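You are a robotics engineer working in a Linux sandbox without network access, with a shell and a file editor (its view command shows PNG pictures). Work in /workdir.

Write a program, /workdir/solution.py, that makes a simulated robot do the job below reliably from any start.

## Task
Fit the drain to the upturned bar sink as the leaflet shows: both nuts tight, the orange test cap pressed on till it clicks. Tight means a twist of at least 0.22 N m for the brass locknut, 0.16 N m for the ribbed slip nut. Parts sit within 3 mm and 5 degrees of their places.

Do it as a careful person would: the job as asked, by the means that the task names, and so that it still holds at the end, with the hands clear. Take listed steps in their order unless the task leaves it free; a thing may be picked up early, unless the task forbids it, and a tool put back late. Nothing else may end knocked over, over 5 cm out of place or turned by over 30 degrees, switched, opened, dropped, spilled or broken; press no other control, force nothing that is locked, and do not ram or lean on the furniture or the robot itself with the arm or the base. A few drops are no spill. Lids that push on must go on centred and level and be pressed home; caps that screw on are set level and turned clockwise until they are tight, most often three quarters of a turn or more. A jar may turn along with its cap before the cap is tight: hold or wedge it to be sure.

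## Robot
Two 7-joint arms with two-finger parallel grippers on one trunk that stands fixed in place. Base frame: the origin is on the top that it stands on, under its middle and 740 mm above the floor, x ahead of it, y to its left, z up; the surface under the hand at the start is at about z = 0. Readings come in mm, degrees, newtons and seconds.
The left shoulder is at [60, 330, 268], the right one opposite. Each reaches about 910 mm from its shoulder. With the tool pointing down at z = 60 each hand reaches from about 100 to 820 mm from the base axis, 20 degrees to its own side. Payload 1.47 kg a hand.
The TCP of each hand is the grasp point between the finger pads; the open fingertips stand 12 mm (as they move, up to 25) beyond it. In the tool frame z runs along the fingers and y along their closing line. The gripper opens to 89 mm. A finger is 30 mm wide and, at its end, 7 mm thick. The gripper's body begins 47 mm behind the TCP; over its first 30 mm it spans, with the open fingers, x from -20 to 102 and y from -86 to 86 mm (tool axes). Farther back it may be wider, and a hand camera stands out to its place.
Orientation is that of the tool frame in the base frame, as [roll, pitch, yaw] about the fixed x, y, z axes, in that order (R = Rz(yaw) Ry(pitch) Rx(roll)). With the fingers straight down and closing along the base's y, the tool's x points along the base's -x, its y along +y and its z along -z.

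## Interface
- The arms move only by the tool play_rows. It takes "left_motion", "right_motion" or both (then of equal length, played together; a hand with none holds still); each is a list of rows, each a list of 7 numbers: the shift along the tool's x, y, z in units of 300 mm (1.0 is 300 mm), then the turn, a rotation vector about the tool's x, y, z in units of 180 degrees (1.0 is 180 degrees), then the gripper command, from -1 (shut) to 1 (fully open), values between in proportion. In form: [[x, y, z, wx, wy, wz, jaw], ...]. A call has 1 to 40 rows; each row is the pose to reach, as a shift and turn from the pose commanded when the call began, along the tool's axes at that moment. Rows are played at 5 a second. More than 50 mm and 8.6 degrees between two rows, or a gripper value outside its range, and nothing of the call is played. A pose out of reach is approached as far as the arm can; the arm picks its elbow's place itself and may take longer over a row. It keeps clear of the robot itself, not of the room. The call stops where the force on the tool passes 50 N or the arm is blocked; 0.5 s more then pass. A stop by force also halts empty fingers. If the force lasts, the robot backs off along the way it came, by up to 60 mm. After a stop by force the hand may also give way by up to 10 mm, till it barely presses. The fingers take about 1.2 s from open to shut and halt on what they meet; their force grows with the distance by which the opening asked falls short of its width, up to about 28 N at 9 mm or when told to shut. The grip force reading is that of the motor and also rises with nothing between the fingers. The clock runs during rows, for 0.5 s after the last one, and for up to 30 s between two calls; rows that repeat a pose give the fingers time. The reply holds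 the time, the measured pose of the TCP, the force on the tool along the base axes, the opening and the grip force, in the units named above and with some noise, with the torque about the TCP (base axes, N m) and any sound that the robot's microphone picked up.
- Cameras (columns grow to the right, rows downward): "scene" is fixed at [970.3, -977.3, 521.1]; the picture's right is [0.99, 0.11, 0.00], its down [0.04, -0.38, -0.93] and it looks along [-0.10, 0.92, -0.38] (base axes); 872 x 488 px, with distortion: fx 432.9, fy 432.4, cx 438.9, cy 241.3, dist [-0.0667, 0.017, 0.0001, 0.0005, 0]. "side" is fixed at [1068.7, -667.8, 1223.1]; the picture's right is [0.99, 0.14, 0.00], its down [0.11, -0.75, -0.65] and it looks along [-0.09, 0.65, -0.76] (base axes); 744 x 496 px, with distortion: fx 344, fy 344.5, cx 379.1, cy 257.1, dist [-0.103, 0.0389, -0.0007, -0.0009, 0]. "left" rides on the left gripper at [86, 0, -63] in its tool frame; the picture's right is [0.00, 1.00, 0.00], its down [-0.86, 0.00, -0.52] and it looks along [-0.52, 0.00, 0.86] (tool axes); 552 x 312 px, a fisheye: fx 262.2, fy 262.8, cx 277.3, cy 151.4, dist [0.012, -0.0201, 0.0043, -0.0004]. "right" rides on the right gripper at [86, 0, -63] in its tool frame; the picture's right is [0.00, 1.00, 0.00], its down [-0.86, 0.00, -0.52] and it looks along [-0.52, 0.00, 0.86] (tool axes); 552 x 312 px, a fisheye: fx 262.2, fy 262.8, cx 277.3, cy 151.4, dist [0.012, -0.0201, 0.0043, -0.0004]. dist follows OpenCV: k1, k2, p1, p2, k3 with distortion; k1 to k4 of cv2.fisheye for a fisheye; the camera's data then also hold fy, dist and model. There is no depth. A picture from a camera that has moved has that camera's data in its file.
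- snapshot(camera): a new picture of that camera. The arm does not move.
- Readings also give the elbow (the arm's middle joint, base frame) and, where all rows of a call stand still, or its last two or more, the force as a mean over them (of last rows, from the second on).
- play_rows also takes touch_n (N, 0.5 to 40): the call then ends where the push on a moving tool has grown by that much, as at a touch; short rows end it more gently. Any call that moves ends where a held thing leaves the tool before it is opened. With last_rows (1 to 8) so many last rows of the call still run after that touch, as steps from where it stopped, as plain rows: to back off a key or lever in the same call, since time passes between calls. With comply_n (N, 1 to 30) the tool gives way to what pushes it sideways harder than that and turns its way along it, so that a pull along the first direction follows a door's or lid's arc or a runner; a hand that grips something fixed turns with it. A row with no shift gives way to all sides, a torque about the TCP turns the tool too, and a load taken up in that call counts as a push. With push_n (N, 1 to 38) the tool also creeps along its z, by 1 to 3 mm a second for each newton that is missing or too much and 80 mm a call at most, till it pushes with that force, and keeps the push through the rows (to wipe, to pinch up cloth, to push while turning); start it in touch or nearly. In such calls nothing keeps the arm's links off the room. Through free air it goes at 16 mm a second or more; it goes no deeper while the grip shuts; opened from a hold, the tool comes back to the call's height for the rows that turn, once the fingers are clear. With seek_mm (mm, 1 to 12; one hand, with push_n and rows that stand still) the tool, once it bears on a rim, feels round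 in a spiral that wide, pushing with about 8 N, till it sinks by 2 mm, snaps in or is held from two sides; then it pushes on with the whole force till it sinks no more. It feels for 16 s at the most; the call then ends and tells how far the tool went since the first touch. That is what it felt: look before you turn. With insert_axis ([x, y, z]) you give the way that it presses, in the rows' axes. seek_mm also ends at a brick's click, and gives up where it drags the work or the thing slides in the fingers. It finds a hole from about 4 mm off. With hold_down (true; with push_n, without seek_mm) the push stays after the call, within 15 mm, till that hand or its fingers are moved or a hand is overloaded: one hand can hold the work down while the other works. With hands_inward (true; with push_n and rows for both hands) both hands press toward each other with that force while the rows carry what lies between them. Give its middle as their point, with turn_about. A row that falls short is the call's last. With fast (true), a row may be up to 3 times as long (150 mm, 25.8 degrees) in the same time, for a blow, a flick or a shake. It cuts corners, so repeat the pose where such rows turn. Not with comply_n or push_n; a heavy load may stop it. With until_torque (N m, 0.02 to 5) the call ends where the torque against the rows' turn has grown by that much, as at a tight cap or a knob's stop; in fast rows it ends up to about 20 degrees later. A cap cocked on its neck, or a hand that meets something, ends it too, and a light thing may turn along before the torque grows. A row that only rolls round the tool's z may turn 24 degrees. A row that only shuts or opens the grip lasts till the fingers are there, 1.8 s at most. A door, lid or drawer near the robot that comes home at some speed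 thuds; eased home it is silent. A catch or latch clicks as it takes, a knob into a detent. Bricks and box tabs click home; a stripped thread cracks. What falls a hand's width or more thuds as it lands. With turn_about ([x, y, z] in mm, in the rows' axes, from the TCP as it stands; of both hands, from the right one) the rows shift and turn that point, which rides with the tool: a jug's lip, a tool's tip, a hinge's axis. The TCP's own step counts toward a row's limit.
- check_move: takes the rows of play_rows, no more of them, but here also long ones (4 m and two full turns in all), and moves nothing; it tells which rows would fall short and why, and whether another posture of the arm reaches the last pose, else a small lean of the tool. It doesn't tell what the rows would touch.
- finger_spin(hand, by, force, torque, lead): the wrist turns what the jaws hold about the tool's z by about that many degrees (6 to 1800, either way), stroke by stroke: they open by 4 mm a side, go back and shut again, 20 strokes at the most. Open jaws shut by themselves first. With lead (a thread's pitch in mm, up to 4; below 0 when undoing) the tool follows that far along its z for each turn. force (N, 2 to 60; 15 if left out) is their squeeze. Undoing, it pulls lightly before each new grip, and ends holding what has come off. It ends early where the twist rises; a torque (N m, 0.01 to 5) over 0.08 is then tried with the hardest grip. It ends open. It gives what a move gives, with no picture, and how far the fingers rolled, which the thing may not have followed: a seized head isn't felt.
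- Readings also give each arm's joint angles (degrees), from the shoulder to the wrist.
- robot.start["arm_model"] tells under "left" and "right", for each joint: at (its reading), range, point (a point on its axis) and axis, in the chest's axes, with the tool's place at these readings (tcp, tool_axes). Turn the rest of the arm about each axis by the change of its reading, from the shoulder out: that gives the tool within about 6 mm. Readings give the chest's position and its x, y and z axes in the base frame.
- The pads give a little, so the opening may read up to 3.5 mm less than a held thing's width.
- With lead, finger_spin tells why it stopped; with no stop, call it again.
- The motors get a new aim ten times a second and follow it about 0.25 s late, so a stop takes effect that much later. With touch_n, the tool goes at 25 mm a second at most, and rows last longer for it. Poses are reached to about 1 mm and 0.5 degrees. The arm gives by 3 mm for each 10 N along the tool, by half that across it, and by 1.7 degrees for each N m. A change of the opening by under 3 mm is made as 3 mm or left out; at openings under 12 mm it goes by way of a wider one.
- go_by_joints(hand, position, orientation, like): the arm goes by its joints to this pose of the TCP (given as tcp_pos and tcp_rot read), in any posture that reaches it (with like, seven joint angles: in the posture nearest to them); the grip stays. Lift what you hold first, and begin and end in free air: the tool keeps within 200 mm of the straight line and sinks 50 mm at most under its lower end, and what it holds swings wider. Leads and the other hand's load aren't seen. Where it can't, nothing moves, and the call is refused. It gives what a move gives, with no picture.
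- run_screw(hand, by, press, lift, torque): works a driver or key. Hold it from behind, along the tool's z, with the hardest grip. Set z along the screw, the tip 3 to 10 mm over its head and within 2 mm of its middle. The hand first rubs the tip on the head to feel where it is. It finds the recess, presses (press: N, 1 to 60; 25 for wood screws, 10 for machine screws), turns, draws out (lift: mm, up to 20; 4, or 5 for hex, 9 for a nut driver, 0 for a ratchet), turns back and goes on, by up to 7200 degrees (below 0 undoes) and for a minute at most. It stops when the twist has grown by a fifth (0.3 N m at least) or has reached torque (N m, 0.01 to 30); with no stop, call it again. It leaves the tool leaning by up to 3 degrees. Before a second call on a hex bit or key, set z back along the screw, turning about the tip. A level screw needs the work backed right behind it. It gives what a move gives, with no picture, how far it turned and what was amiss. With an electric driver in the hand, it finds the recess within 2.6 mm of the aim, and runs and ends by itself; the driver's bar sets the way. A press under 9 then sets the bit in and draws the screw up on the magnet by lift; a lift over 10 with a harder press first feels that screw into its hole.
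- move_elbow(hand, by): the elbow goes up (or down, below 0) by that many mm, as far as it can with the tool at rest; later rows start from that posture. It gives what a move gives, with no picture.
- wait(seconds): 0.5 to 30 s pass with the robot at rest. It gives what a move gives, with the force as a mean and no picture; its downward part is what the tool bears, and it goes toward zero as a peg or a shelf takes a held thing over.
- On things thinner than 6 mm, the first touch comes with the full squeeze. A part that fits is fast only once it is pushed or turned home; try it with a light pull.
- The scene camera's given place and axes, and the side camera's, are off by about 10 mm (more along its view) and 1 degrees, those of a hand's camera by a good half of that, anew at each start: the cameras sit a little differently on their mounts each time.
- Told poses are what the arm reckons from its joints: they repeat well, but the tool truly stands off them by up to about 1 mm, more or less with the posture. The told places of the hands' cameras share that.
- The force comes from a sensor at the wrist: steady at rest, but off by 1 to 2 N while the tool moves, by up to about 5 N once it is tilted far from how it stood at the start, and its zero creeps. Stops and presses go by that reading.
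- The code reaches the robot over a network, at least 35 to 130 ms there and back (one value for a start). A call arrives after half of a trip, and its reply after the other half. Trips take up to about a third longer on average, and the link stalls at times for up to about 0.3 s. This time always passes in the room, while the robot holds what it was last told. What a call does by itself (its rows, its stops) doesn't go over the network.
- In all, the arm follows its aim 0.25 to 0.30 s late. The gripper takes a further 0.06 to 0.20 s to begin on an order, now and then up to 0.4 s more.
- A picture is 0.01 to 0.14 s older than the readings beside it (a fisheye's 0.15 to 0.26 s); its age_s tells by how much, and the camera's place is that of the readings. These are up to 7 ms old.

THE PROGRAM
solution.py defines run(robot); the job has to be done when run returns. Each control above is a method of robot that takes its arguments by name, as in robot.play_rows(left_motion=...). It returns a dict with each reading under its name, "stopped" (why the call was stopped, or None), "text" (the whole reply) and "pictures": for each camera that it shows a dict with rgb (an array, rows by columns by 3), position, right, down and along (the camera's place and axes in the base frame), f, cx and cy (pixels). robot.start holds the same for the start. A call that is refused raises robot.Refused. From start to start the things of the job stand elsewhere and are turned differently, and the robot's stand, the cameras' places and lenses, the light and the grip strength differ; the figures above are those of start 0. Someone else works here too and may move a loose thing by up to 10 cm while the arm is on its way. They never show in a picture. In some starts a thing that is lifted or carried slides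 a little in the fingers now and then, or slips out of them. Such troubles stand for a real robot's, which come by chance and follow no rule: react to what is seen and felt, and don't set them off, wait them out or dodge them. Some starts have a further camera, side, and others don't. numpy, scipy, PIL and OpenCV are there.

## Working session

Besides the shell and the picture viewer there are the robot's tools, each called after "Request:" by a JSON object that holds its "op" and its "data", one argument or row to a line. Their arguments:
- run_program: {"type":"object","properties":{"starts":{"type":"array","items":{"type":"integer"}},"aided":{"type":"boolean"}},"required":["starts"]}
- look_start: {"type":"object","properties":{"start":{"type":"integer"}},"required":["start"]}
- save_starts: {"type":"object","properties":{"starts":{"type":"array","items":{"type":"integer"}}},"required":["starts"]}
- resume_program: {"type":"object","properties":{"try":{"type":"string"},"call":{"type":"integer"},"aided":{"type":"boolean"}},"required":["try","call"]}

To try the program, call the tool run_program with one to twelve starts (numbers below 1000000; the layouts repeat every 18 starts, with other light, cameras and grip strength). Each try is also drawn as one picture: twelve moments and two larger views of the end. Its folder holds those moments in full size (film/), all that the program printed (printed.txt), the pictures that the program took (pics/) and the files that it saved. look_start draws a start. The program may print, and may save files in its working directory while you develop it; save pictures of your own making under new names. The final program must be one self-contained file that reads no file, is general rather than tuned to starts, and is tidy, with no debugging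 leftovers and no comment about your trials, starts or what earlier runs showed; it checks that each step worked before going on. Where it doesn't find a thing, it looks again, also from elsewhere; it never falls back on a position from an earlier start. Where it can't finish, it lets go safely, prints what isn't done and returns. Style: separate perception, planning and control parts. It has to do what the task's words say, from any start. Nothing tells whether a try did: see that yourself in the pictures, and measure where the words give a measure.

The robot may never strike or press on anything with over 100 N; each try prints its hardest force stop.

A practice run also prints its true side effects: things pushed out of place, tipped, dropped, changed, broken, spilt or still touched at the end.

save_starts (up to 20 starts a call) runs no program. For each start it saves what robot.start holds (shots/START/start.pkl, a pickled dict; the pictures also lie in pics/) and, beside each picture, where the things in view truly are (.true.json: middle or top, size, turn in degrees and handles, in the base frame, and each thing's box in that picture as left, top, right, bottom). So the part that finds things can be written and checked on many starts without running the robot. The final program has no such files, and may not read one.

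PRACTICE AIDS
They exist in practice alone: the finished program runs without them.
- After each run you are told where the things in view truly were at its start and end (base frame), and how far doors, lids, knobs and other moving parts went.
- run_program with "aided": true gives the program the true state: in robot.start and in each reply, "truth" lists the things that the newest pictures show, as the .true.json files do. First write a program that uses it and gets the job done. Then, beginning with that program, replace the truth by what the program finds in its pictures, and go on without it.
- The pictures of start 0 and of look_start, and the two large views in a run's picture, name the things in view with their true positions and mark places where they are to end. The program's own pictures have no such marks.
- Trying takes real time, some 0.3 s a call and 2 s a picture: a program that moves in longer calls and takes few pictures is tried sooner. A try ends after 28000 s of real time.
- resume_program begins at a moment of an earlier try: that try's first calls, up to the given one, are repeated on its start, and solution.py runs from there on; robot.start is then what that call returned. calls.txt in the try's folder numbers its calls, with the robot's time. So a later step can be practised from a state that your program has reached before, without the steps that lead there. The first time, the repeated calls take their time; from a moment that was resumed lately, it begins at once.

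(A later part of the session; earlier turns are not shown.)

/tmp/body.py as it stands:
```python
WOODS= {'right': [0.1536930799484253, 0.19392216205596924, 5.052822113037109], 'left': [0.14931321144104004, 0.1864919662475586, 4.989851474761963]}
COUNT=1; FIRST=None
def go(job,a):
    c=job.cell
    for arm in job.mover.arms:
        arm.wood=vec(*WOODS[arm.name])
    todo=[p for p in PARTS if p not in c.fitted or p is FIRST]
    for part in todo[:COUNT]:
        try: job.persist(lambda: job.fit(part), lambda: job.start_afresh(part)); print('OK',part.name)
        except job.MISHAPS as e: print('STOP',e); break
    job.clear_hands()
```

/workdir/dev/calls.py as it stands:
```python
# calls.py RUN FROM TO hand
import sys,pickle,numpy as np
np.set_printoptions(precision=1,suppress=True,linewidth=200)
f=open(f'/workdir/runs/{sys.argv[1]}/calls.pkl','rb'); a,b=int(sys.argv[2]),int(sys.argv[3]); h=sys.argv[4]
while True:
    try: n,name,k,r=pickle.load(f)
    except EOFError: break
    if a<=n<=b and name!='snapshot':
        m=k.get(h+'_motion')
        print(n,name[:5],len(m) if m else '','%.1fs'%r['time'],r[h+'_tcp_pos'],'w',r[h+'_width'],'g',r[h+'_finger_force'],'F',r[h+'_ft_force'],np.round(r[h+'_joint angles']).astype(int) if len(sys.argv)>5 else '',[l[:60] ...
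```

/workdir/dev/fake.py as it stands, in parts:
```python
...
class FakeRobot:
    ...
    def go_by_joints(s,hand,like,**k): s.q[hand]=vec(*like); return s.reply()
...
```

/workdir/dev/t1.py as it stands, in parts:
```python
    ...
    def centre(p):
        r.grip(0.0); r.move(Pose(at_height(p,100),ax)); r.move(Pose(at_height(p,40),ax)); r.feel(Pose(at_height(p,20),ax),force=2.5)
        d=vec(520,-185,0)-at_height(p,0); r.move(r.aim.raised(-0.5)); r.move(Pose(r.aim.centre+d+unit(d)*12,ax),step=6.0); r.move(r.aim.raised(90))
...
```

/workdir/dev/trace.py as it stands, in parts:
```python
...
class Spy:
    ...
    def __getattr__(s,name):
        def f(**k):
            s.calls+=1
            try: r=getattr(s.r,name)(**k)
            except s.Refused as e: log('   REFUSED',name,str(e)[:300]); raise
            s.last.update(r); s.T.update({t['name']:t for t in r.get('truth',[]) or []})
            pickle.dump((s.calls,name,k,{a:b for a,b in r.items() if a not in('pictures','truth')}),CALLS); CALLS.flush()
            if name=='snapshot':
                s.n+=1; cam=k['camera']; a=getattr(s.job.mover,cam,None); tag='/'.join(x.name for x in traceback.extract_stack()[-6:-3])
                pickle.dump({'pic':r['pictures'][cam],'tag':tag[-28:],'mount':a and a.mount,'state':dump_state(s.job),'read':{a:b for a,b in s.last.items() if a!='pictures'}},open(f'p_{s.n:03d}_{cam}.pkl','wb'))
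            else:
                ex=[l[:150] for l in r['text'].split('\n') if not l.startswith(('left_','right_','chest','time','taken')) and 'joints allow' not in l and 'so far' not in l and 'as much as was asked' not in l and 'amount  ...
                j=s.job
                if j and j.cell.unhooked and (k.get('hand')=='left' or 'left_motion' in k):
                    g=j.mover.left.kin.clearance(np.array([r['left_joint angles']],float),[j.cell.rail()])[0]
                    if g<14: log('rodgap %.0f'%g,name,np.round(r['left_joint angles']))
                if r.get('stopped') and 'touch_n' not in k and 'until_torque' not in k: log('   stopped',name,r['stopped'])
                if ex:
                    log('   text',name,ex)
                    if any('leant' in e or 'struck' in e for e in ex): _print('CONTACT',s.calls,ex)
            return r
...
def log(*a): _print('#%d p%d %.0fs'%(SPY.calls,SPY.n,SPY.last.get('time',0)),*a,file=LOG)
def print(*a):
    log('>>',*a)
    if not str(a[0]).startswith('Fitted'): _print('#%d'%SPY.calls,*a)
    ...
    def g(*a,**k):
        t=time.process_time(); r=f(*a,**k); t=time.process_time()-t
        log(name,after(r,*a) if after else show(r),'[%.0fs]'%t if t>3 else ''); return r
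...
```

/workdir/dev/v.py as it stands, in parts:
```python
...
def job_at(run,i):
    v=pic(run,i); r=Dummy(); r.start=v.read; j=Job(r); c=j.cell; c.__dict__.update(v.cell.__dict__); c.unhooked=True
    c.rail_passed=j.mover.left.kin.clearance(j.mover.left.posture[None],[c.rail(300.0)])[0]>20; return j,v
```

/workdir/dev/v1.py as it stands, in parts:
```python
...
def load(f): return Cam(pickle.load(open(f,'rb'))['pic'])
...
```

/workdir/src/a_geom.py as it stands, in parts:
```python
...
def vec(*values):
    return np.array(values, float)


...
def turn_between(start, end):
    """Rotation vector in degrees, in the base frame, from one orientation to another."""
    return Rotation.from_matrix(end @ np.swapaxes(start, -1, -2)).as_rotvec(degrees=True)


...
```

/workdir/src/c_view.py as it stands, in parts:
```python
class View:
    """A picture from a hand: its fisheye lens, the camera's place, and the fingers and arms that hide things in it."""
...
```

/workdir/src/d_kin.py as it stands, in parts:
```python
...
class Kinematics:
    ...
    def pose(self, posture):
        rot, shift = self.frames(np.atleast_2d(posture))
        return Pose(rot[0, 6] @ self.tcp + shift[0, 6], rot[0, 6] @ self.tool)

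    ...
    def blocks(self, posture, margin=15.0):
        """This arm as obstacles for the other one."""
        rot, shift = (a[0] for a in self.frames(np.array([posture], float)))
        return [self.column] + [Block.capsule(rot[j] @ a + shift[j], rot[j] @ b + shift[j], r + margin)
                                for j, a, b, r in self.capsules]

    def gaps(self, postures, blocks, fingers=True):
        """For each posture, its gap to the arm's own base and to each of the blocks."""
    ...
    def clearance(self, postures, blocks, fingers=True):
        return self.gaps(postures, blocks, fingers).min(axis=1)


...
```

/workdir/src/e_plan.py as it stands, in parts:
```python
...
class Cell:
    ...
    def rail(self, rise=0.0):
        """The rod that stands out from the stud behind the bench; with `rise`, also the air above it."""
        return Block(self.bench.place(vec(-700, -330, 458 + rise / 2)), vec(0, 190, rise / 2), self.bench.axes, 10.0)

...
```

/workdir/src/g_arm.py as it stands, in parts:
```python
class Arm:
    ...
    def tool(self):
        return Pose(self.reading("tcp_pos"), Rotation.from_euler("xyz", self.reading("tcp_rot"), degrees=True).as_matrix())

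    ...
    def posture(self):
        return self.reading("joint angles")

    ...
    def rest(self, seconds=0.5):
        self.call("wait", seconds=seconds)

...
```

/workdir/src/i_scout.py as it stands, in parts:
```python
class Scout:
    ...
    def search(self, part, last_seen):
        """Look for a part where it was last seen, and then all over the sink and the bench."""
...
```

```bash
cd /workdir; cat > dev/gbj.py <<'EOF'
# go_by_joints statistics: asked vs reached
import sys,pickle,glob,numpy as np
np.set_printoptions(precision=0,suppress=True,linewidth=200)
for d in [d for a in sys.argv[1:] for d in sorted(glob.glob('/workdir/runs/'+a+'*'))]:
    f=open(d+'/calls.pkl','rb'); last=None
    while True:
        try: n,name,k,r=pickle.load(f)
        except EOFError: break
        if name=='go_by_joints' and last:
            h=k['hand']; q0=np.array(last[h+'_joint angles']); q=np.array(r[h+'_joint angles']); like=np.array(k['like']); dt=r['time']-last['time']
            if np.abs(q-like).max()>10 or r['stopped']: print(d[-3:],n,h[0],'%.1fs'%dt,q0,'->',like,'got',q,(r['stopped'] or '')[:50])
        if 'left_joint angles' in r: last=r
EOF
python dev/gbj.py 050 | cut -c1-200; python dev/calls.py 050_start116 637 642 left q; grep -h -B1 -A1 REFUSED runs/050_start113/log.txt | cut -c1-160; grep -n "^64[01]\|^ *64[01]" runs/050_start116/calls.txt | cut -c1-400
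```

```text
108 411 l 1.6s [-129.  -12.  154.   92.    7.   77.   -1.] -> [-135.  -10.  165.   92.    3.   79.    0.] got [-125.  -11.  155.   92.    5.   79.   -1.] 
109 288 r 2.3s [ 12.   6.  -6.  99.  -3.  75. -69.] -> [ 18.   0. -48. 105.   0.  75.  -0.] got [ -6.   0. -24. 105.   0.  75.   0.] 
109 289 r 1.3s [ -6.   0. -24. 105.   0.  75.   0.] -> [ 18.   0. -48. 105.   0.  75.  -0.] got [ -6.   0. -24. 105.   0.  75.   0.] 
109 290 r 1.3s [ -6.   0. -24. 105.   0.  75.   0.] -> [ 18.   0. -48. 105.   0.  75.  -0.] got [ -6.   0. -24. 105.   0.  75.   0.] 
109 293 l 1.2s [-140.  -33.  108.   84.   27.   64.  -70.] -> [-142.  -32.   71.   71.   34.   65.  -84.] got [-140.  -33.   96.   79.   29.   64.  -74.] stopped (left hand): the held thing left the t
109 356 r 1.4s [ 51.   0. -59. 109.  -4.  60.  10.] -> [ 45.  -1. -29. 114. -10.  45.  22.] got [ 60.  -2. -43. 114. -11.  44.  23.] 
109 357 r 2.0s [ 60.  -2. -43. 114. -11.  44.  23.] -> [ 45.  -1. -29. 114. -10.  45.  22.] got [ 60.  -2. -43. 114. -11.  44.  22.] 
109 358 r 1.1s [ 60.  -2. -43. 114. -11.  44.  22.] -> [ 45.  -1. -29. 114. -10.  45.  22.] got [ 60.  -2. -43. 114. -11.  44.  22.] 
109 401 r 2.2s [ 54.  -1. -60. 110.  -6.  60.  12.] -> [ 45.  -1. -29. 114. -10.  45.  22.] got [ 61.  -1. -45. 114. -11.  45.  22.] 
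109 402 r 2.0s [ 61.  -1. -45. 114. -11.  45.  22.] -> [ 45.  -1. -29. 114. -10.  45.  22.] got [ 61.  -1. -44. 114. -11.  45.  22.] 
109 403 r 1.1s [ 61.  -1. -44. 114. -11.  45.  22.] -> [ 45.  -1. -29. 114. -10.  45.  22.] got [ 61.  -2. -44. 114. -11.  45.  22.] 
109 446 r 1.6s [ 52.   0. -59. 109.  -4.  60.  10.] -> [ 45.  -1. -29. 114. -10.  45.  22.] got [ 60.  -2. -43. 114. -11.  45.  23.] 
109 447 r 1.9s [ 60.  -2. -43. 114. -11.  45.  23.] -> [ 45.  -1. -29. 114. -10.  45.  22.] got [ 60.  -2. -43. 114. -11.  45.  22.] 
109 448 r 1.2s [ 60.  -2. -43. 114. -11.  45.  22.] -> [ 45.  -1. -29. 114. -10.  45.  22.] got [ 60.  -2. -43. 114. -11.  45.  22.] 
109 462 r 2.7s [ 21.   0. -51. 105.   0.  75.   0.] -> [ 21.   2. -13.  93.  -9.  77.  23.] got [ 37.   2. -30.  93.  -8.  77.  23.] 
109 463 r 1.4s [ 37.   2. -30.  93.  -8.  77.  23.] -> [ 29.   3.  -3.  88. -13.  78.  35.] got [ 45.   2. -20.  88. -13.  77.  34.] 
109 464 r 2.0s [ 45.   2. -20.  88. -13.  77.  34.] -> [ 34.   3.   2.  85. -16.  78.  40.] got [ 50.   3. -14.  85. -15.  78.  40.] 
109 510 r 1.4s [ 50.  -2. -56. 110.  -6.  59.  12.] -> [ 45.  -1. -29. 114. -10.  45.  22.] got [ 58.  -2. -41. 114. -11.  45.  22.] 
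109 511 r 1.9s [ 58.  -2. -41. 114. -11.  45.  22.] -> [ 45.  -1. -29. 114. -10.  45.  22.] got [ 57.  -1. -41. 114. -11.  45.  22.] 
109 512 r 1.1s [ 57.  -1. -41. 114. -11.  45.  22.] -> [ 45.  -1. -29. 114. -10.  45.  22.] got [ 57.  -1. -41. 114. -11.  45.  22.] 
109 555 r 1.3s [ 50.  -1. -57. 109.  -5.  60.  11.] -> [ 45.  -1. -29. 114. -10.  45.  22.] got [ 58.  -1. -41. 114. -11.  44.  23.] 
109 556 r 1.9s [ 58.  -1. -41. 114. -11.  44.  23.] -> [ 45.  -1. -29. 114. -10.  45.  22.] got [ 58.  -2. -41. 114. -11.  44.  23.] 
109 557 r 1.1s [ 58.  -2. -41. 114. -11.  44.  23.] -> [ 45.  -1. -29. 114. -10.  45.  22.] got [ 58.  -2. -41. 114. -11.  44.  23.] 
109 600 r 1.4s [ 52.  -1. -59. 109.  -5.  60.  11.] -> [ 45.  -1. -29. 114. -10.  45.  22.] got [ 60.  -2. -43. 114. -11.  45.  22.] 
109 601 r 2.0s [ 60.  -2. -43. 114. -11.  45.  22.] -> [ 45.  -1. -29. 114. -10.  45.  22.] got [ 60.  -2. -43. 114. -10.  45.  22.] 
109 602 r 1.1s [ 60.  -2. -43. 114. -10.  45.  22.] -> [ 45.  -1. -29. 114. -10.  45.  22.] got [ 60.  -2. -43. 114. -11.  45.  22.] 
109 616 r 2.7s [ 23.   0. -53. 105.   0.  75.  -0.] -> [ 25.   2. -17.  93.  -9.  77.  23.] got [ 40.   2. -32.  93.  -9.  77.  23.] 
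109 617 r 1.3s [ 40.   2. -32.  93.  -9.  77.  23.] -> [ 33.   2.  -7.  88. -13.  78.  35.] got [ 48.   3. -22.  88. -13.  77.  34.] 
109 618 r 1.3s [ 48.   3. -22.  88. -13.  77.  34.] -> [ 37.   3.  -1.  85. -15.  78.  40.] got [ 52.   3. -16.  84. -15.  78.  40.] 
109 637 r 7.6s [ 40.   0. -70. 105.  -0.  75.   0.] -> [ 40.  -2. -39. 113.   0.  57.   1.] got [ 51.  -3. -50. 113.  -1.  57.   2.] 
109 665 r 2.4s [ 58.   1. -66. 108.  -3.  60.  10.] -> [ 49.  -1. -33. 114. -10.  45.  22.] got [ 66.  -2. -50. 114. -11.  45.  22.] 
109 666 r 2.0s [ 66.  -2. -50. 114. -11.  45.  22.] -> [ 49.  -1. -33. 114. -10.  45.  22.] got [ 66.  -2. -50. 114. -11.  45.  22.] 
109 667 r 1.2s [ 66.  -2. -50. 114. -11.  45.  22.] -> [ 49.  -1. -33. 114. -10.  45.  22.] got [ 66.  -2. -50. 114. -11.  45.  22.] 
109 710 r 1.5s [ 50.  -0. -57. 109.  -5.  60.  11.] -> [ 45.  -1. -29. 114. -10.  45.  22.] got [ 58.  -2. -42. 114. -11.  44.  22.] 
109 711 r 1.1s [ 58.  -2. -42. 114. -11.  44.  22.] -> [ 45.  -1. -29. 114. -10.  45.  22.] got [ 58.  -2. -42. 114. -11.  44.  22.] 
109 712 r 1.2s [ 58.  -2. -42. 114. -11.  44.  22.] -> [ 45.  -1. -29. 114. -10.  45.  22.] got [ 58.  -2. -42. 114. -11.  44.  22.] 
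109 755 r 2.3s [ 53.   0. -60. 109.  -4.  60.  10.] -> [ 45.  -1. -29. 114. -10.  45.  22.] got [ 61.  -2. -45. 114. -11.  44.  22.] 
109 756 r 1.9s [ 61.  -2. -45. 114. -11.  44.  22.] -> [ 45.  -1. -29. 114. -10.  45.  22.] got [ 61.  -2. -45. 114. -11.  44.  22.] 
109 757 r 1.2s [ 61.  -2. -45. 114. -11.  44.  22.] -> [ 45.  -1. -29. 114. -10.  45.  22.] got [ 61.  -2. -45. 114. -11.  44.  22.] 
109 771 r 2.8s [ 24.   0. -53. 105.  -0.  75.   0.] -> [ 25.   2. -17.  93.  -9.  77.  23.] got [ 40.   2. -32.  94.  -9.  77.  23.] 
109 772 r 1.4s [ 40.   2. -32.  94.  -9.  77.  23.] -> [ 33.   2.  -7.  88. -13.  78.  35.] got [ 48.   2. -22.  88. -13.  78.  34.] 
109 773 r 1.2s [ 48.   2. -22.  88. -13.  78.  34.] -> [ 37.   3.  -1.  85. -15.  78.  40.] got [ 52.   3. -17.  85. -14.  78.  40.] 
109 819 r 1.6s [ 52.   0. -60. 109.  -5.  60.  11.] -> [ 45.  -1. -29. 114. -10.  45.  22.] got [ 60.  -2. -44. 114. -11.  45.  22.] 
109 820 r 1.2s [ 60.  -2. -44. 114. -11.  45.  22.] -> [ 45.  -1. -29. 114. -10.  45.  22.] got [ 60.  -2. -44. 114. -11.  45.  22.] 
109 821 r 1.1s [ 60.  -2. -44. 114. -11.  45.  22.] -> [ 45.  -1. -29. 114. -10.  45.  22.] got [ 60.  -2. -44. 114. -11.  45.  22.] 
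109 864 r 3.9s [ 65.   2. -96. 105.   2.  75.  -1.] -> [ 64.  -0. -71. 110.  -5.  60.  11.] got [ 75.  -2. -81. 110.  -6.  60.  12.] 
109 907 r 1.5s [ 52.  -0. -59. 109.  -4.  60.  10.] -> [ 45.  -1. -29. 114. -10.  45.  22.] got [ 60.  -2. -44. 114. -11.  45.  22.] 
109 908 r 1.9s [ 60.  -2. -44. 114. -11.  45.  22.] -> [ 45.  -1. -29. 114. -10.  45.  22.] got [ 60.  -2. -44. 114. -11.  45.  22.] 
109 909 r 1.2s [ 60.  -2. -44. 114. -11.  45.  22.] -> [ 45.  -1. -29. 114. -10.  45.  22.] got [ 60.  -2. -44. 114. -11.  45.  22.] 
110 8 r 1.8s [ 76. -11. -30.  84.  -6.  86.  -1.] -> [ 82.  -8. -27.  82. -28.  86.  51.] got [ 71.  -7. -18.  82. -26.  85.  50.] 
111 372 r 2.9s [ 50.   5. -44. 127.  76.  72.  53.] -> [ 49.   3. -61. 116.  38.  73.  26.] got [ 38.   2. -50. 116.  38.  73.  26.] 
111 373 r 1.6s [ 38.   2. -50. 116.  38.  73.  26.] -> [ 48.   1. -78. 105.   1.  75.  -0.] got [ 26.   0. -56. 105.   0.  75.  -0.] 
111 374 r 1.2s [ 26.   0. -56. 105.   0.  75.  -0.] -> [ 48.   1. -78. 105.   1.  75.  -0.] got [ 26.  -0. -56. 105.  -0.  75.  -0.] 
111 375 r 1.2s [ 26.  -0. -56. 105.  -0.  75.  -0.] -> [ 48.   1. -78. 105.   1.  75.  -0.] got [ 26.  -0. -56. 105.  -0.  75.  -0.] 
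111 407 l 2.5s [-164.  -60.    8.   60.    6.   82.   64.] -> [-165.  -49.   45.   68.   13.   83.   37.] got [-150.  -36.   54.   68.  -12.   82.   51.] 
111 567 l 2.0s [-166.  -64.   -4.   63.    2.  100.  -29.] -> [-166.  -69.   32.   69.    4.  101.  -49.] got [-143.  -49.   56.   68.  -30.  107.  -26.] 
112 161 l 2.1s [ 61.  -3.  -4. 124.  -4.  64. 103.] -> [ 57.   3.  20. 126.  -2.  51. 128.] got [ 69.   3.   7. 126.  -1.  51. 127.] 
112 162 l 1.9s [ 69.   3.   7. 126.  -1.  51. 127.] -> [ 57.   3.  20. 126.  -2.  51. 128.] got [ 69.   3.   8. 126.  -1.  51. 127.] 
112 163 l 1.1s [ 69.   3.   8. 126.  -1.  51. 127.] -> [ 57.   3.  20. 126.  -2.  51. 128.] got [ 69.   3.   8. 126.  -1.  51. 127.] 
112 164 l 3.4s [ 69.   3.   8. 126.  -1.  51. 127.] -> [ 68.   2. -27. 115.  -1.  60.  71.] got [ 48.   2.  -7. 115.  -2.  60.  71.] 
112 165 l 1.7s [ 48.   2.  -7. 115.  -2.  60.  71.] -> [ 56.   1. -40. 110.  -1.  68.  36.] got [ 33.   1. -18. 110.  -1.  68.  36.] 
112 166 l 1.4s [ 33.   1. -18. 110.  -1.  68.  36.] -> [ 48.   1. -46. 107.  -0.  71.  18.] got [ 26.   0. -23. 107.  -0.  72.  18.] 
112 167 l 2.4s [ 26.   0. -23. 107.  -0.  72.  18.] -> [ 48.  -0. -62. 106.  -0.  73.   9.] got [ 17.  -0. -30. 106.  -0.  73.   9.] 
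112 168 l 1.5s [ 17.  -0. -30. 106.  -0.  73.   9.] -> [ 44.  -0. -65. 106.  -1.  74.   5.] got [ 12.  -0. -34. 106.  -0.  74.   5.] 
112 169 l 1.4s [ 12.  -0. -34. 106.  -0.  74.   5.] -> [ 42.  -1. -67. 105.  -1.  74.   3.] got [ 10.   0. -36. 105.   0.  75.   2.] 
112 170 l 1.4s [ 10.   0. -36. 105.   0.  75.   2.] -> [ 40.   0. -48. 105.   0.  75.   1.] got [ 18.   0. -26. 105.  -0.  75.   1.] 
112 171 l 1.3s [ 18.   0. -26. 105.  -0.  75.   1.] -> [ 44.   0. -43. 105.   0.  75.   0.] got [ 22.   0. -21. 105.   0.  75.   1.] 
112 172 l 1.2s [ 22.   0. -21. 105.   0.  75.   1.] -> [ 46.   0. -40. 105.   0.  75.   0.] got [ 24.   0. -18. 105.   0.  75.   0.] 
112 311 l 6.4s [ 34.  -1. -23. 134. -16.  50. 111.] -> [ 44.   1. -38. 130.  -4.  56. -29.] got [ 29.   1. -22. 130.  -4.  56. -29.] 
112 312 l 1.1s [ 29.   1. -22. 130.  -4.  56. -29.] -> [ 44.   1. -38. 130.  -4.  56. -29.] got [ 29.   1. -22. 130.  -4.  56. -28.] 
112 313 l 1.0s [ 29.   1. -22. 130.  -4.  56. -28.] -> [ 44.   1. -38. 130.  -4.  56. -29.] got [ 29.   1. -22. 130.  -4.  56. -28.] 
112 387 l 1.3s [ 79.   9. -73. 104.  41.  95.  48.] -> [113.   1. -99.  99.  27.  88.  52.] got [102.   1. -88.  99.  27.  89.  52.] 
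112 527 r 1.5s [ 30.  -5. -31. 114. -11.  67. -31.] -> [ 33.   0. -63. 105.   0.  75.  -0.] got [ 14.   0. -44. 105.   0.  75.  -0.] 
112 528 r 1.9s [ 14.   0. -44. 105.   0.  75.  -0.] -> [ 33.   0. -63. 105.   0.  75.  -0.] got [ 13.   0. -44. 105.   0.  75.  -0.] 
112 529 r 1.2s [ 13.   0. -44. 105.   0.  75.  -0.] -> [ 33.   0. -63. 105.   0.  75.  -0.] got [ 13.   0. -44. 105.   0.  75.  -0.] 
112 585 l 2.2s [ 58.  -3. -18. 106.  -1.  77.  40.] -> [ 53.  -1. -48. 105.  -0.  76.  20.] got [ 38.  -1. -33. 105.   0.  76.  19.] 
112 586 l 1.4s [ 38.  -1. -33. 105.   0.  76.  19.] -> [ 43.  -0. -56. 105.   1.  76.   9.] got [ 28.   0. -40. 105.   1.  76.   9.] 
112 587 l 2.2s [ 28.   0. -40. 105.   1.  76.   9.] -> [ 48.   1. -78. 105.   1.  75.  -1.] got [ 18.   0. -48. 105.  -0.  75.   0.] 
112 588 l 1.5s [ 18.   0. -48. 105.  -0.  75.   0.] -> [ 43.   0. -53. 105.   0.  75.  -0.] got [ 26.   0. -36. 105.  -0.  75.   0.] 
112 589 l 1.1s [ 26.   0. -36. 105.  -0.  75.   0.] -> [ 43.   0. -53. 105.   0.  75.  -0.] got [ 26.   0. -36. 105.  -0.  75.   0.] 
112 590 l 1.1s [ 26.   0. -36. 105.  -0.  75.   0.] -> [ 43.   0. -53. 105.   0.  75.  -0.] got [ 26.   0. -36. 105.  -0.  75.   0.] 
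112 591 l 1.4s [ 26.   0. -36. 105.  -0.  75.   0.] -> [ 46.   0. -36. 105.   0.  75.  -0.] got [ 35.   0. -25. 105.   0.  75.   0.] 
113 311 r 2.3s [-56.  10.  48.  85.  10.  73.  11.] -> [-91.  -2.  69.  95.  12.  75.   0.] got [-77.  -1.  55.  94.  11.  75.   1.] 
113 329 l 1.4s [-144.  -15.  146.  116.   25.   59.   55.] -> [-151.  -12.  161.  118.   15.   51.   84.] got [-142.  -13.  151.  118.   18.   52.   82.] 
113 406 l 0.8s [-125.  -16.  153.   85.    8.   76.   86.] -> [-133.  -13.  165.   88.    3.   79.   91.] got [-122.  -14.  152.   88.    6.   79.   89.] 
114 416 l 0.8s [-131.  -23.  155.   74.   14.   94. -155.] -> [-139.  -22.  165.   75.   11.   94. -154.] got [-132.  -23.  155.   74.   14.   95. -156.] 
115 45 r 1.9s [ 48.  10. -49.  98.  10.  72. -44.] -> [ 48.   1. -78. 105.   1.  75.  -0.] got [ 33.   0. -64. 105.   0.  75.  -0.] 
115 46 r 1.8s [ 33.   0. -64. 105.   0.  75.  -0.] -> [ 48.   1. -78. 105.   1.  75.  -0.] got [ 33.   0. -64. 105.   0.  75.  -0.] 
115 47 r 1.1s [ 33.   0. -64. 105.   0.  75.  -0.] -> [ 48.   1. -78. 105.   1.  75.  -0.] got [ 33.   0. -64. 105.   0.  75.  -0.] 
115 54 l 1.5s [-124.  -19.  156.   76.   -5.   87.   93.] -> [-133.  -17.  165.   95.    5.   69.  101.] got [-123.  -18.  152.   95.    9.   70.   98.] 
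115 61 l 2.1s [-120.  -19.  148.   94.   11.   70.   86.] -> [-133.  -19.  164.   91.    6.   70.   21.] got [-124.  -21.  154.   90.   10.   71.   18.] 
115 62 l 0.9s [-124.  -21.  154.   90.   10.   71.   18.] -> [-133.  -19.  164.   91.    6.   70.   20.] got [-124.  -21.  154.   90.   10.   71.   17.] 
116 7 r 1.8s [ 75. -11. -30.  84.  -6.  86.  -1.] -> [ 82.  -8. -27.  82. -28.  86.  51.] got [ 71.  -7. -18.  82. -26.  86.  50.] 
116 301 r 2.1s [ 31.  12. -23.  90.  -2.  78. -67.] -> [ 33.   0. -63. 105.   0.  75.  -0.] got [ 17.   0. -47. 105.   0.  75.  -0.] 
116 302 r 1.1s [ 17.   0. -47. 105.   0.  75.  -0.] -> [ 33.   0. -63. 105.   0.  75.  -0.] got [ 17.   0. -47. 105.   0.  75.  -0.] 
116 303 r 1.0s [ 17.   0. -47. 105.   0.  75.  -0.] -> [ 33.   0. -63. 105.   0.  75.  -0.] got [ 17.   0. -47. 105.   0.  75.  -0.] 
116 641 l 2.7s [-139.  -14.  115.  124.   20.   79.   90.] -> [-148.  -13.  112.  128.   38.   73.  -22.] got [-124.   -5.  105.  131.   10.   64.   76.] stopped (left hand): the arm was blocked; the 
117 199 r 5.4s [ 154.   29. -110.  126.    2.   39.   47.] -> [ 154.    6. -149.  143.   14.   25.  -25.] got [ 144.    7. -138.  143.   18.   26.  -27.] 
117 284 r 1.2s [ 87.   5. -87. 105.  -9.  53.  14.] -> [  86.   -0. -116.  105.   -0.   75.    0.] got [  74.    0. -104.  105.    0.   75.    0.] 
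117 285 r 1.6s [  74.    0. -104.  105.    0.   75.    0.] -> [  86.   -0. -116.  105.   -0.   75.    0.] got [  74.   -0. -104.  105.   -0.   75.    0.] 
117 286 r 0.8s [  74.   -0. -104.  105.   -0.   75.    0.] -> [  86.   -0. -116.  105.   -0.   75.    0.] got [  74.   -0. -104.  105.   -0.   75.    0.] 
117 403 r 1.3s [ 27. -13. -36. 121.  -8.  60.  10.] -> [ 30.   0. -60. 105.   0.  75.  -0.] got [ 18.   0. -48. 105.   0.  75.  -0.] 
117 514 l 1.6s [-153.  -42.  -65.   68.  -16.   71. -151.] -> [-158.  -52.  -27.   72.   -1.   65. -139.] got [-166.  -51.  -34.   72.    4.   80. -130.] stopped (right hand): the arm was blocked; the
117 515 r 1.3s [ 146.  -18. -150.   84.   -9.   80.    6.] -> [ 135.   -0. -165.  105.   -0.   75.    0.] got [ 123.    0. -153.  105.    0.   75.   -0.] 
117 578 r 2.1s [ 51.  12. -48.  92. -11.  67.  17.] -> [ 48.   1. -78. 105.   1.  75.  -0.] got [ 35.   1. -65. 105.   0.  75.  -0.] 
117 579 r 1.7s [ 35.   1. -65. 105.   0.  75.  -0.] -> [ 48.   1. -78. 105.   1.  75.  -0.] got [ 35.   0. -65. 105.   0.  75.  -0.] 
117 580 r 1.0s [ 35.   0. -65. 105.   0.  75.  -0.] -> [ 48.   1. -78. 105.   1.  75.  -0.] got [ 35.   0. -65. 105.   0.  75.  -0.] 
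118 548 l 0.9s [-127.  -21.  154.   78.   10.   92.    3.] -> [-134.  -19.  166.   79.    5.   95.    2.] got [-125.  -20.  154.   79.    9.   95.    0.] 
119 267 l 1.0s [-146.  -16.  148.  116.    9.   51.    7.] -> [-153.  -14.  155.  116.    5.   50.   19.] got [-143.  -16.  145.  116.    9.   51.   16.] 
119 569 l 2.9s [-160.  -34. -125.   67.   -3.   76.   16.] -> [-155.  -55.  -93.   40.   -1.   78.   23.] got [-136.  -39. -168.   37.   63.   90.    8.] 
119 570 l 2.5s [-136.  -39. -168.   37.   63.   90.    8.] -> [-146.  -50. -135.   39.   56.  104.   22.] got [-137.  -46. -164.   37.   79.  112.   20.] 
119 592 r 2.1s [  78.   12. -105.   97.   10.   77.    6.] -> [  84.   -0. -133.  105.   -0.   75.    0.] got [  73.   -0. -123.  105.    0.   75.    0.] 
637 play_ 3 899.4s [371.2, 400.1, 95.3] w 31.5 g 27.7 F [-0.4, 0.5, -0.5] [-131  -24  122  125    8   79  155] 
638 wait  900.5s [370.8, 400.1, 94.9] w 31.5 g 27.8 F [-0.7, 0.7, -0.7] [-131  -24  122  125    8   79  155] 
640 go_by  911.8s [401.3, 427.1, 137.1] w 31.5 g 27.9 F [-0.5, 0.5, -0.3] [-139  -14  115  124   20   79   90] 
641 go_by  914.5s [416.6, 435.4, 127.7] w 31.5 g 27.7 F [-0.3, 0.1, -0.4] [-124   -5  105  131   10   64   76] ['stopped (left hand): the arm was blocked; the commanded pose']
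642 go_by  924.2s [456.9, 336.4, 139.8] w 31.5 g 28.4 F [-0.4, 0.6, -0.6] [-120  -16  110  123   24   72   44] 
#248 p27 367s park True left 
#250 p27 369s    REFUSED go_by_joints it found no way there; nothing moved
#251 p27 371s park True left 
#252 p27 371s    REFUSED go_by_joints it found no way there; nothing moved
#253 p27 375s start right c7/4 q[ 64  53   3  56 -13  64  56] [385.  315.8 132.8] t168.0 y15 
640:640 911.8 s go_by_joints
641:641 914.5 s go_by_joints
```

```bash
cd /workdir; cat > /tmp/a.py <<'EOF'
exec(open('/workdir/dev/v.py').read()); View.wood_tone=lambda s:np.zeros(3)
np.set_printoptions(precision=0,suppress=True,linewidth=200)
j,v=job_at('050_start116',61); L=j.mover.left; K=L.kin; rod=[j.cell.rail()]
a=vec(-139,-14,115,124,20,79,90); b=vec(-148,-13,112,128,38,73,-22); c=vec(-124,-5,105,131,10,64,76)
line=np.linspace(a,b,9); g=K.gaps(line,rod); print(g.T)
print(K.gaps(np.linspace(a,c,5),rod).T)
for q in (a,b,c): p=K.pose(q); print(p.centre,p.axis*100,p.axes[:,0]*100)
print(K.limits.T)
import pickle
f=open('runs/050_start116/calls.pkl','rb')
while True:
    n,name,k,r=pickle.load(f)
    if n in(640,641,642): print(n,np.round(k['like']),np.round(k['position']),r['left_elbow'])
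    if n==641: print([l for l in r['text'].split('\n') if not l.startswith(('left_','right_','chest'))])
    if n>642: break
EOF
python /tmp/a.py; grep -A3 "^#641.*>> Set" runs/050_start116/log.txt | cut -c1-150
```

```text
[[ 39.  39.  39.  39.  39.  39.  40.  40.  40.]
 [100. 100. 100. 100. 100. 100. 100. 100. 100.]]
[[ 39.  32.  26.  20.  14.]
 [100. 100. 100. 100. 100.]]
[402. 423. 137.] [-35. -31. -88.] [-59.  81.  -5.]
[424. 460. 132.] [ -0. -52. -86.] [ 81.  50. -30.]
[417. 431. 128.] [-23. -16. -96.] [-21.  97. -11.]
[[-166. -107. -166.    6. -166.  -86. -166.]
 [ 166.  109.  166.  172.  166.  169.  166.]]
640 [-142.  -13.  118.  124.   19.   79.   91.] [401. 427. 137.] [161.2, 306.0, 546.8]
641 [-148.  -13.  112.  128.   38.   73.  -22.] [429. 460. 134.] [125.1, 325.0, 558.9]
['time: 914.5', 'the left upper arm leant on something, up to 77 N', 'hardest press of base, trunk or arm so far: 77 N', 'stops so far: 1', 'stopped (left hand): the arm was blocked; the commanded pose is now the measured one']
642 [-123.  -14.  114.  123.   22.   71.   46.] [457. 337. 139.] [151.1, 271.0, 544.8]
#641 p61 914s >> Setback: the left arm was stopped: stopped (left hand): the arm was blocked; the commanded pose is now the measured one.
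#643 p61 924s    REFUSED go_by_joints it found no way there; nothing moved
#647 p61 931s start left c50/48 q[-133  -40  112  113    1   64  107] [479.8 544.8  30.1] t141.9 y129 [10s]
#649 p61 935s feel True left [479.8 545.   33.3] F[-0.9  0.9  0.4] w31.5 short 7.2 
```

```bash
cd /workdir; cat >> /tmp/a.py <<'EOF'
print('---')
T=K.pose(b)
for k in (1,2,3,4,5,6): p=K.pose(a+(c-a)*k); print(k,p.centre-T.centre,turn_between(p.axes,T.axes),end=' | ')
R=j.mover.right; print('\nright',R.posture,R.tool.centre,K.clearance(line,R.kin.blocks(R.posture,0)))
print('rod',rod[0].centre,rod[0].axes[:,1]*100)
# durations of follow-on legs
import glob
rows=[]
for d in glob.glob('runs/0[35][0-9]_start*'):
    try: f=open(d+'/calls.pkl','rb')
    except: continue
    last=None;ln=None
    while True:
        try: n,name,k,r=pickle.load(f)
        except EOFError: break
        if name=='go_by_joints' and ln==(name,k['hand'],n-1) and not r['stopped']:
            h=k['hand']; q0=np.array(last[h+'_joint angles']); like=np.array(k['like']); dq=np.abs(like-q0)
            rows.append((r['time']-last['time'],dq.max(),np.linalg.norm(np.subtract(r[h+'_tcp_pos'],last[h+'_tcp_pos'])),d[5:],n,h[0],q0,like))
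        if 'left_joint angles' in r: last=r
        ln=(name,k.get('hand'),n)
A=np.array([(1,r[1],r[2]) for r in rows]); t=np.array([r[0] for r in rows]); w=np.linalg.lstsq(A,t,rcond=None)[0]; e=t-A@w
print(len(rows),np.round(w*1000),np.percentile(e,[50,90,99])*10)
EOF
python /tmp/a.py | sed -n '/---/,$p'
```

```text
---
1 [ -7. -30.  -4.] [-27. -34. -59.] | 2 [ 12. -48. -25.] [-26. -18. -37.] | 3 [ 25. -99. -58.] [-23.  -3. -13.] | 4 [  14. -182.  -93.] [-17.  11.  12.] | 5 [ -37. -283. -119.] [-7. 24. 36.] | 6 [-132. -376. -122.] [ 8. 37. 57.] | 
right [ 57.  10. -92. 105.  10.  76.  -8.] [ 476. -570.  300.] [100. 100. 100. 100. 100. 100. 100. 100. 100.]
rod [ -0. 327. 458.] [  0. 100.  -0.]
1610 [885.  18.   1.] [-1.  5.  8.]
```

```bash
cd /workdir; cat >> /tmp/a.py <<'EOF'
print('+++')
for i in np.argsort(-e)[:12]:
    r=rows[i]; print('%.1f'%e[i],r[3],r[4],r[5],r[6],r[7],'%.0f'%r[2])
EOF
python /tmp/a.py | sed -n '/+++/,$p'; grep -c REFUSED runs/0[35]*/log.txt | grep -v ":0" | tr '\n' ' '
```

```text
+++
8.2 050_start116 642 l [-124.   -5.  105.  131.   10.   64.   76.] [-123.  -14.  114.  123.   22.   71.   46.] 108
1.7 050_start118 298 l [-101.  -13.   71.  135.   22.   56. -141.] [-122.  -13.   88.  132.   31.   60. -139.] 10
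1.2 050_start119 569 l [-160.  -34. -125.   67.   -3.   76.   16.] [-155.  -55.  -93.   40.   -1.   78.   23.] 203
1.2 050_start112 164 l [ 69.   3.   8. 126.  -1.  51. 127.] [ 68.   2. -27. 115.  -1.  60.  71.] 302
0.9 050_start119 570 l [-136.  -39. -168.   37.   63.   90.    8.] [-146.  -50. -135.   39.   56.  104.   22.] 79
0.9 050_start109 357 r [ 60.  -2. -43. 114. -11.  44.  23.] [ 45.  -1. -29. 114. -10.  45.  22.] 1
0.8 050_start109 601 r [ 60.  -2. -43. 114. -11.  45.  22.] [ 45.  -1. -29. 114. -10.  45.  22.] 1
0.8 050_start109 402 r [ 61.  -1. -45. 114. -11.  45.  22.] [ 45.  -1. -29. 114. -10.  45.  22.] 1
0.8 050_start109 666 r [ 66.  -2. -50. 114. -11.  45.  22.] [ 49.  -1. -33. 114. -10.  45.  22.] 1
0.8 050_start118 357 l [-140.  -30.  129.  102.   51.   84. -117.] [-150.  -26.  150.  101.   26.   59. -102.] 63
0.8 050_start109 511 r [ 58.  -2. -41. 114. -11.  45.  22.] [ 45.  -1. -29. 114. -10.  45.  22.] 1
0.8 050_start112 162 l [ 69.   3.   7. 126.  -1.  51. 127.] [ 57.   3.  20. 126.  -2.  51. 128.] 2
runs/033_start58/log.txt:1 runs/033_start62/log.txt:2 runs/037_start103/log.txt:1 runs/050_start109/log.txt:4 runs/050_start111/log.txt:1 runs/050_start113/log.txt:2 runs/050_start114/log.txt:2 runs/050_start116/log.txt:1 runs/050_start117/log.txt:1 runs/050_start119/log.txt:8 
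```

```bash
cd /workdir; cat > /tmp/b.py <<'EOF'
def go(job,a):
    A=vec(-142,-13,118,124,19,79,91); B=vec(-148,-13,112,128,38,73,-22)
    def g(q,tag):
        t=SPY.last['time']
        try: a.go_by_joints(q); _print(tag,'%.1f'%(SPY.last['time']-t),(a.posture-q).round(),a.tool.centre.round())
        except Setback as e: _print(tag,str(e)[:90],a.posture.round())
    SPY.last['time']=0; a.rest()
    for k in np.linspace(0,1,6): g(A+(B-A)*k,'%.1f'%k)
    for k in (0.5,0): g(A+(B-A)*k,'back %.1f'%k)
    g(B,'whole')
EOF
python dev/res.py 050_start116 61 /tmp/b.py; sed -i "s/except s.Refused as e: log('   REFUSED',name,str(e)\[:300\]); raise/except s.Refused as e: log('   REFUSED',name,str(e)[:30],k.get('hand'),np.round(s.last.get(k.get('hand','left')+'_joint angles')),np.round(k.get('like',0))); raise/" dev/trace.py; grep -c "np.round(k.get('like'" dev/trace.py
```

```text
call 639
1
```

Request:
{"op": "resume_program", "data": {
  "try": "050_start116",
  "call": 640
}}

```text
start 116: the program ran to its end; ended at 924 s after 10 calls; force stops 0; side effects: drain tailpiece is still touched; picture: runs/051_start116/film.png
truly, at the start (base frame, mm): upturned bar sink middle [498.0, 78.0, 70.0], turned -107.0 degrees; rubber gasket middle [569.0, -175.0, 23.0], turned 87.0 degrees; friction ring middle [485.0, -240.0, 22.0], turned 87.0 degrees; tailpiece washer middle [496.0, 395.0, 15.0], turned -85.0 degrees; flanged tailpiece middle [350.0, 403.0, 17.0], turned 85.0 degrees; brass locknut middle [410.0, -166.0, 27.0], turned 87.0 degrees; ribbed slip nut middle [349.0, 296.0, 9.0], turned -27.0 degrees; test cap middle [632.0, 343.0, 10.0], turned -113.0 degrees; leaflet middle [215.0, -10.0, 133.0], turned 90.0 degrees; ring board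 middle [487.0, -205.0, 11.0], turned 87.0 degrees; pipe board middle [490.0, 360.0, 15.0], turned 90.0 degrees
truly, at the end (base frame, mm): upturned bar sink middle [497.0, 79.0, 70.0], turned -111.0 degrees; rubber gasket middle [497.0, 80.0, 102.0], turned 178.0 degrees; friction ring middle [497.0, 79.0, 105.0], turned 171.0 degrees; tailpiece washer middle [496.0, 81.0, 141.0], turned -15.0 degrees; flanged tailpiece middle [407.0, 408.0, 132.0], turned 44.0 degrees; brass locknut middle [497.0, 79.0, 111.0], turned 152.0 degrees; ribbed slip nut middle [349.0, 296.0, 9.0], turned -27.0 degrees; test cap middle [632.0, 343.0, 10.0], turned -113.0 degrees; pipe board middle [490.0, 360.0, 15.0], turned 90.0 degrees
truly, parts that move: work light head turns from 0 (shut) to 60 (open) degrees: 0 at the start, 0 to 0 on the way, 0 at the end
0.0 0.8 [ 5. -3. -6. -0.  2.  1. -2.] [400. 424. 137.]
0.2 1.3 [ 5. -3. -6. -0.  2.  1. -2.] [404. 429. 134.]
0.4 1.2 [ 4. -3. -5. -0.  3.  2. -2.] [409. 434. 132.]
0.6 1.2 [ 4. -2. -5.  0.  2.  1. -2.] [414. 442. 132.]
0.8 1.3 [ 4. -2. -5.  0.  2.  1. -2.] [419. 450. 131.]
1.0 1.2 [ 3. -3. -4. -0.  2.  2. -2.] [425. 460. 132.]
back 0.5 1.9 [ 5. -2. -5.  0.  2.  1. -2.] [412. 437. 132.]
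back 0.0 2.0 [ 5. -3. -6. -0.  3.  1. -2.] [400. 424. 136.]
whole go_by_joints was refused: it found no way there; nothing moved [-137.  -16.  112.  124.   22.   80.   88.]
```

```bash
cd /workdir; awk '{n=substr($1,2)+0} n>=98 && n<=245' runs/050_start117/log.txt | grep -v "nearby\|look_closer\|find_board\|sight_stack\|park" | cut -c1-165 | awk '$4!="feel" || ++c<7' | head -50
```

```text
#100 p12 135s sight_again rubber gasket [ 579.2 -246.2   23. ] t0.0 y0 s=1.57| err [ 0.2 -1.2 -0. ] t0 y108.0 
#100 p12 135s rail_bearing 107 
#102 p12 140s feel False right [ 554.7 -247.5   46.1] F[0.1 0.  0.6] w26.0 short 0.5 
#106 p12 146s feel True right [ 542.5 -248.2   45.3] F[-0.3  0.1  0.3] w16.8 short 4.3 
#109 p12 150s    stopped play_rows stopped in row 3 (right hand): the held thing left the tool; the commanded pose is now the measured one
#109 p12 150s    text play_rows ['stopped in row 3 (right hand): the held thing left the tool; the commanded pose is now the measured one']
#109 p12 150s >> Setback: the right arm was stopped: stopped in row 3 (right hand): the held thing left the tool; the commanded pose is now the measured one.
#109 p12 150s >> Setback: the rubber gasket is not in the hand.
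#110 p12 153s start right c3/0 q[ 39 -17 -25 128 -18  45  23] [ 539.4 -247.8  304.3] t156.0 y0 
#112 p13 154s note_loose  cap[497 258  14]3 ring[ 520 -338   22]0 iece[403 518  22]86  nut[537 478  20]15 sher[631 464  11]4 knut[ 423 -295   27]0 sket[ 566 -248   2
#113 p13 157s start right c2/0 q[ 35   9 -26 119   5  53  97] [ 541.9 -247.5   45.9] t179.9 y-91 
#116 p14 160s sight_again rubber gasket [ 565.1 -248.4   23. ] t0.0 y0 s=1.48| err [-0.9 -1.4 -0. ] t0 y103.0 
#116 p14 160s rail_bearing 108 
#122 p15 166s sight_again rubber gasket [ 565.9 -248.4   23. ] t0.0 y0 s=1.51| err [-0.1 -1.4 -0. ] t0 y103.0 
#122 p15 166s rail_bearing 108 
#127 p15 173s feel False right [ 541.6 -249.6   46.3] F[0.  0.2 0.4] w26.0 short 0.5 
#131 p15 178s feel False right [ 529.4 -249.9   40.7] F[-0.1  0.2  0.3] w16.8 short 0.5 
#136 p16 183s sight_held rubber gasket from [  0.4 -24.2  17.7] ax-0.4 to [  0.4 -24.1  22.8] t169.1 y-87 s=0.37 ax10.8 | err [  0.8  -1.3 -72.9] t17 
#150 p16 210s start right c2/0 q[45 16 -9 98  3 67 36] [495.9   6.  156.8] t179.5 y-0 [4s]
#152 p17 211s sight_held rubber gasket from [  0.4 -24.2  17.7] ax-0.4 to [  0.3 -24.3  17.2] t170.2 y-87 s=0.44 ax9.7 | err [ -57.7 -277.3 -181.9] t17 
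#159 p17 218s feel True right [497.2   5.5 162.7] F[-0.2 -0.4  0.4] w0.0 short 5.9 
#159 p17 218s lower True 
#163 p18 222s sight_on_stack rubber gasket [497.4  29.8 111.1] t17.8 y86 s=0.87| err [-53.6 277.8  91.1] t17 y100.0 
#167 p18 229s start left c4/0 q[-148  -51  165   42   19  107   23] [581.8  30.  222.7] t160.0 y0 
#170 p19 233s sight_on_stack rubber gasket [496.   31.1 100.9] t0.4 y74 s=0.61| err [-55.  279.1  80.9] t17 y100.0 
#170 p19 233s >> Setback: the rubber gasket is not seen on the spigot.
#175 p19 241s start right c3/0 q[ 92  16 -58  74  -1  78  37] [512.7  31.2 463.1] t156.0 y0 
#180 p20 248s start right c4/0 q[ 72  19 -54  67  38  92 -65] [495.9  48.  463.1] t156.0 y90 
#182 p21 249s find_sink ([495.8  30.  140. ] t0.0 y74, 0.78) 
#183 p21 252s start right c2/0 q[ 70  30 -46  78  21  81  25] [528.9  30.  273.8] t180.0 y0 
#189 p22 259s start left c4/0 q[-148  -51  165   42   19  107   23] [581.4  30.  222.7] t160.0 y0 
#191 p23 260s sight_on_stack rubber gasket [495.9  31.  101.1] t0.4 y74 s=0.53| err [-55.1 279.   81.1] t17 y100.0 
#196 p23 268s start right c11/6 q[ 156   27 -111  126   -1   39   50] [430.6  29.5 297.1] t144.0 y0 
#198 p24 270s note_loose  cap[497 258  14]3 ring[ 520 -338   22]0 iece[403 518  22]86  nut[537 478  20]15 sher[631 464  11]4 knut[ 423 -295   27]0 
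#198 p24 270s sight_on_sink ([422.2  88.3 122.4] t44.6 y8 s=0.24) 
#198 p24 270s note_loose  cap[497 258  14]3 ring[ 520 -338   22]0 iece[403 518  22]86  nut[537 478  20]15 sher[631 464  11]4 knut[ 423 -295   27]0 sket[ 548 -251   1
#199 p24 275s start right c4/1 q[ 154    6 -149  143   14   25  -25] [ 549.  -276.4   38.8] t162.2 y18 
#202 p25 277s sight_again rubber gasket [ 551.7 -249.5   19.6] t17.4 y-2 s=1.57| err [ 0.7 -1.5 -0.4] t17 y100.0 
#208 p26 282s sight_again rubber gasket [ 551.6 -248.9   19.5] t17.3 y-1 s=1.48| err [ 0.6 -0.9 -0.5] t17 y100.0 
#213 p26 290s feel False right [ 552.6 -274.6   42.8] F[-0.4  0.1 -0.3] w26.0 short 0.8 
#218 p27 295s sight_held rubber gasket from [ -0.2 -24.2  23.8] ax0.3 to [ -0.4 -23.6  24. ] t179.4 y19 s=1.67 ax0.5 | err [-0.5  0.4  0.7] t18 
#221 p27 301s start right c4/0 q[ 165  -29 -113   98  -28   72   88] [484.1  10.7 163.1] t179.4 y-30 
#223 p28 302s sight_held rubber gasket from [ -0.4 -23.6  24. ] ax0.5 to [ -4.4 -23.1  24.2] t177.1 y19 s=1.05 ax2.9 | err [ 8.   2.7 -5.4] t19 
#230 p28 309s lower True 
#234 p29 313s sight_on_stack rubber gasket [496.9  30.6 112.1] t17.9 y-48 s=0.91| err [  2.9  -4.4 -18.9] t36 y67.0 
#238 p29 320s start left c4/0 q[-148  -51  165   42   19  107   23] [581.7  30.3 222.7] t160.0 y0 
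#240 p30 322s sight_on_stack rubber gasket [496.2  30.7 100.5] t0.7 y74 s=0.91| err [  2.2  -4.3 -30.5] t36 y67.0 
#240 p30 322s >> Setback: the rubber gasket is not seen on the spigot.
#241 p30 324s start left c2/0 q[-147  -50  164   43   20  106   23] [580.5  30.9 222.7] t160.0 y0 
#243 p31 325s sight_on_stack rubber gasket [495.6  31.1 100.9] t0.5 y74 s=0.84| err [  1.6  -3.9 -30.1] t36 y67.0 
```

```bash
cd /workdir; cat > /tmp/s.py <<'EOF'
import glob,re,numpy as np
np.set_printoptions(precision=0,suppress=True)
V=lambda s:np.array(s.split(),float)
for d in sorted(glob.glob('runs/0[2-5]*_start*')):
    if int(d[5:8]) not in (26,27,33,37,50): continue
    prev=None; out=[]
    for l in open(d+'/log.txt'):
        w=l.split()
        if w[3] in('look_closer',): prev=None
        m=re.search(r'sight_held (.*) from \[(.*?)\] ax(\S+) to \[(.*?)\] t(\S+) y\S+ s=(\S+) ax(\S+) \| err \[(.*?)\] t(\S+)',l)
        if m:
            true=V(m[4])-V(m[8]); ref=V(m[2]) if prev is None else prev
            if np.linalg.norm(true-ref)>3.2 and np.linalg.norm(true-ref)<40: out.append('%s %s%s d%s e%s s%s'%(w[1],m[1].split()[-1][:5],'*' if prev is None else '',true-ref,V(m[8]),m[6]))
            prev=true
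    if out: print(d[5:],' | '.join(out[:5]))
EOF
python /tmp/s.py; grep -h "feel.* w1[67]\.[0-9] short" runs/0[35]*/log.txt | awk '{print $5,$NF}' | sort | uniq -c | sort -k2,2 -k3n | tr '\n' ';'; python dev/calls.py 050_start117 102 109 right
```

```text
026_start25 p43 tailp d[-4.  1. -1.] e[0. 0. 3.] s1.59
027_start38 p29 lockn d[ 1. -0.  6.] e[ 1.  1. -0.] s1.77
027_start43 p29 gaske* d[ 0. -0.  7.] e[-0.  1.  0.] s1.70
033_start57 p37 lockn d[ 1. -0.  4.] e[-2.  1.  1.] s1.79 | p48 tailp* d[ 4.  0. -3.] e[-3. -1.  1.] s1.58 | p55 nut d[ 2.  0. -4.] e[-1. -0.  2.] s1.50
037_start105 p37 washe d[-0.  0. -6.] e[-1. -0.  3.] s1.33 | p45 washe d[-0. -0. -5.] e[-3. -0.  3.] s1.34
037_start92 p23 lockn* d[1. 0. 7.] e[-1. -1. -0.] s1.58
037_start95 p51 cap d[ 0.  0. -6.] e[-2.  1.  4.] s1.46
050_start108 p24 lockn d[-1.  0.  6.] e[ 1. -0.  0.] s1.63
050_start111 p38 tailp d[ 2. -0.  3.] e[-2. -0.  2.] s1.49
050_start116 p25 lockn d[ 0. -1.  5.] e[ 0. -1.  1.] s1.76 | p34 washe d[ 2.  1. -7.] e[-2.  0.  3.] s1.32 | p39 washe d[ 1.  1. -4.] e[-2. -0.  2.] s1.28 | p42 washe d[-0. -0. -5.] e[-2.  0. 14.] s1.19 | p65 tailp d[3. 2. 1.] e[-1. -1. -1.] s1.76
050_start117 p28 gaske d[-12.  -2.   6.] e[ 8.  3. -5.] s1.05
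050_start119 p47 tailp d[-5. -0.  0.] e[ 3. -0.  0.] s0.99
      3 False 0.2;      5 False 0.3;      3 False 0.4;      4 False 0.5;      9 False 0.6;      2 False 0.7;      2 False 0.8;      1 False 1.1;      1 True 3.6;      1 True 3.7;      1 True 3.9;      1 True 4.3;      1 True 4.4;      1 True 4.5;      1 True 5.2;      1 True 5.5;102 play_ 17 140.3s [554.7, -247.5, 46.1] w 26.0 g 0.1 F [0.1, 0.0, 0.6]  
103 play_ 1 141.7s [554.7, -247.5, 46.0] w 10.8 g 27.8 F [0.1, 0.2, 0.6]  
104 play_ 4 143.1s [542.6, -247.9, 47.0] w 10.8 g 27.8 F [-0.1, 0.4, 0.3]  
105 play_ 1 144.2s [542.4, -247.8, 46.9] w 16.8 g 0.0 F [0.1, 0.3, 0.2]  
106 play_ 5 145.5s [542.5, -248.2, 45.3] w 16.8 g 0.0 F [-0.3, 0.1, 0.3]  ['stopped in row 4 (right hand): the force on the tool changed']
107 play_ 1 146.9s [542.4, -248.2, 45.3] w 10.8 g 27.9 F [0.1, 0.2, 0.0]  
108 play_ 4 148.2s [542.5, -248.0, 70.1] w 10.8 g 28.2 F [0.1, 0.2, 0.2]  
109 play_ 3 149.7s [542.5, -247.8, 120.5] w 0.0 g 21.2 F [0.1, 0.2, 0.4]  ['stopped in row 3 (right hand): the held thing left the tool;']
```

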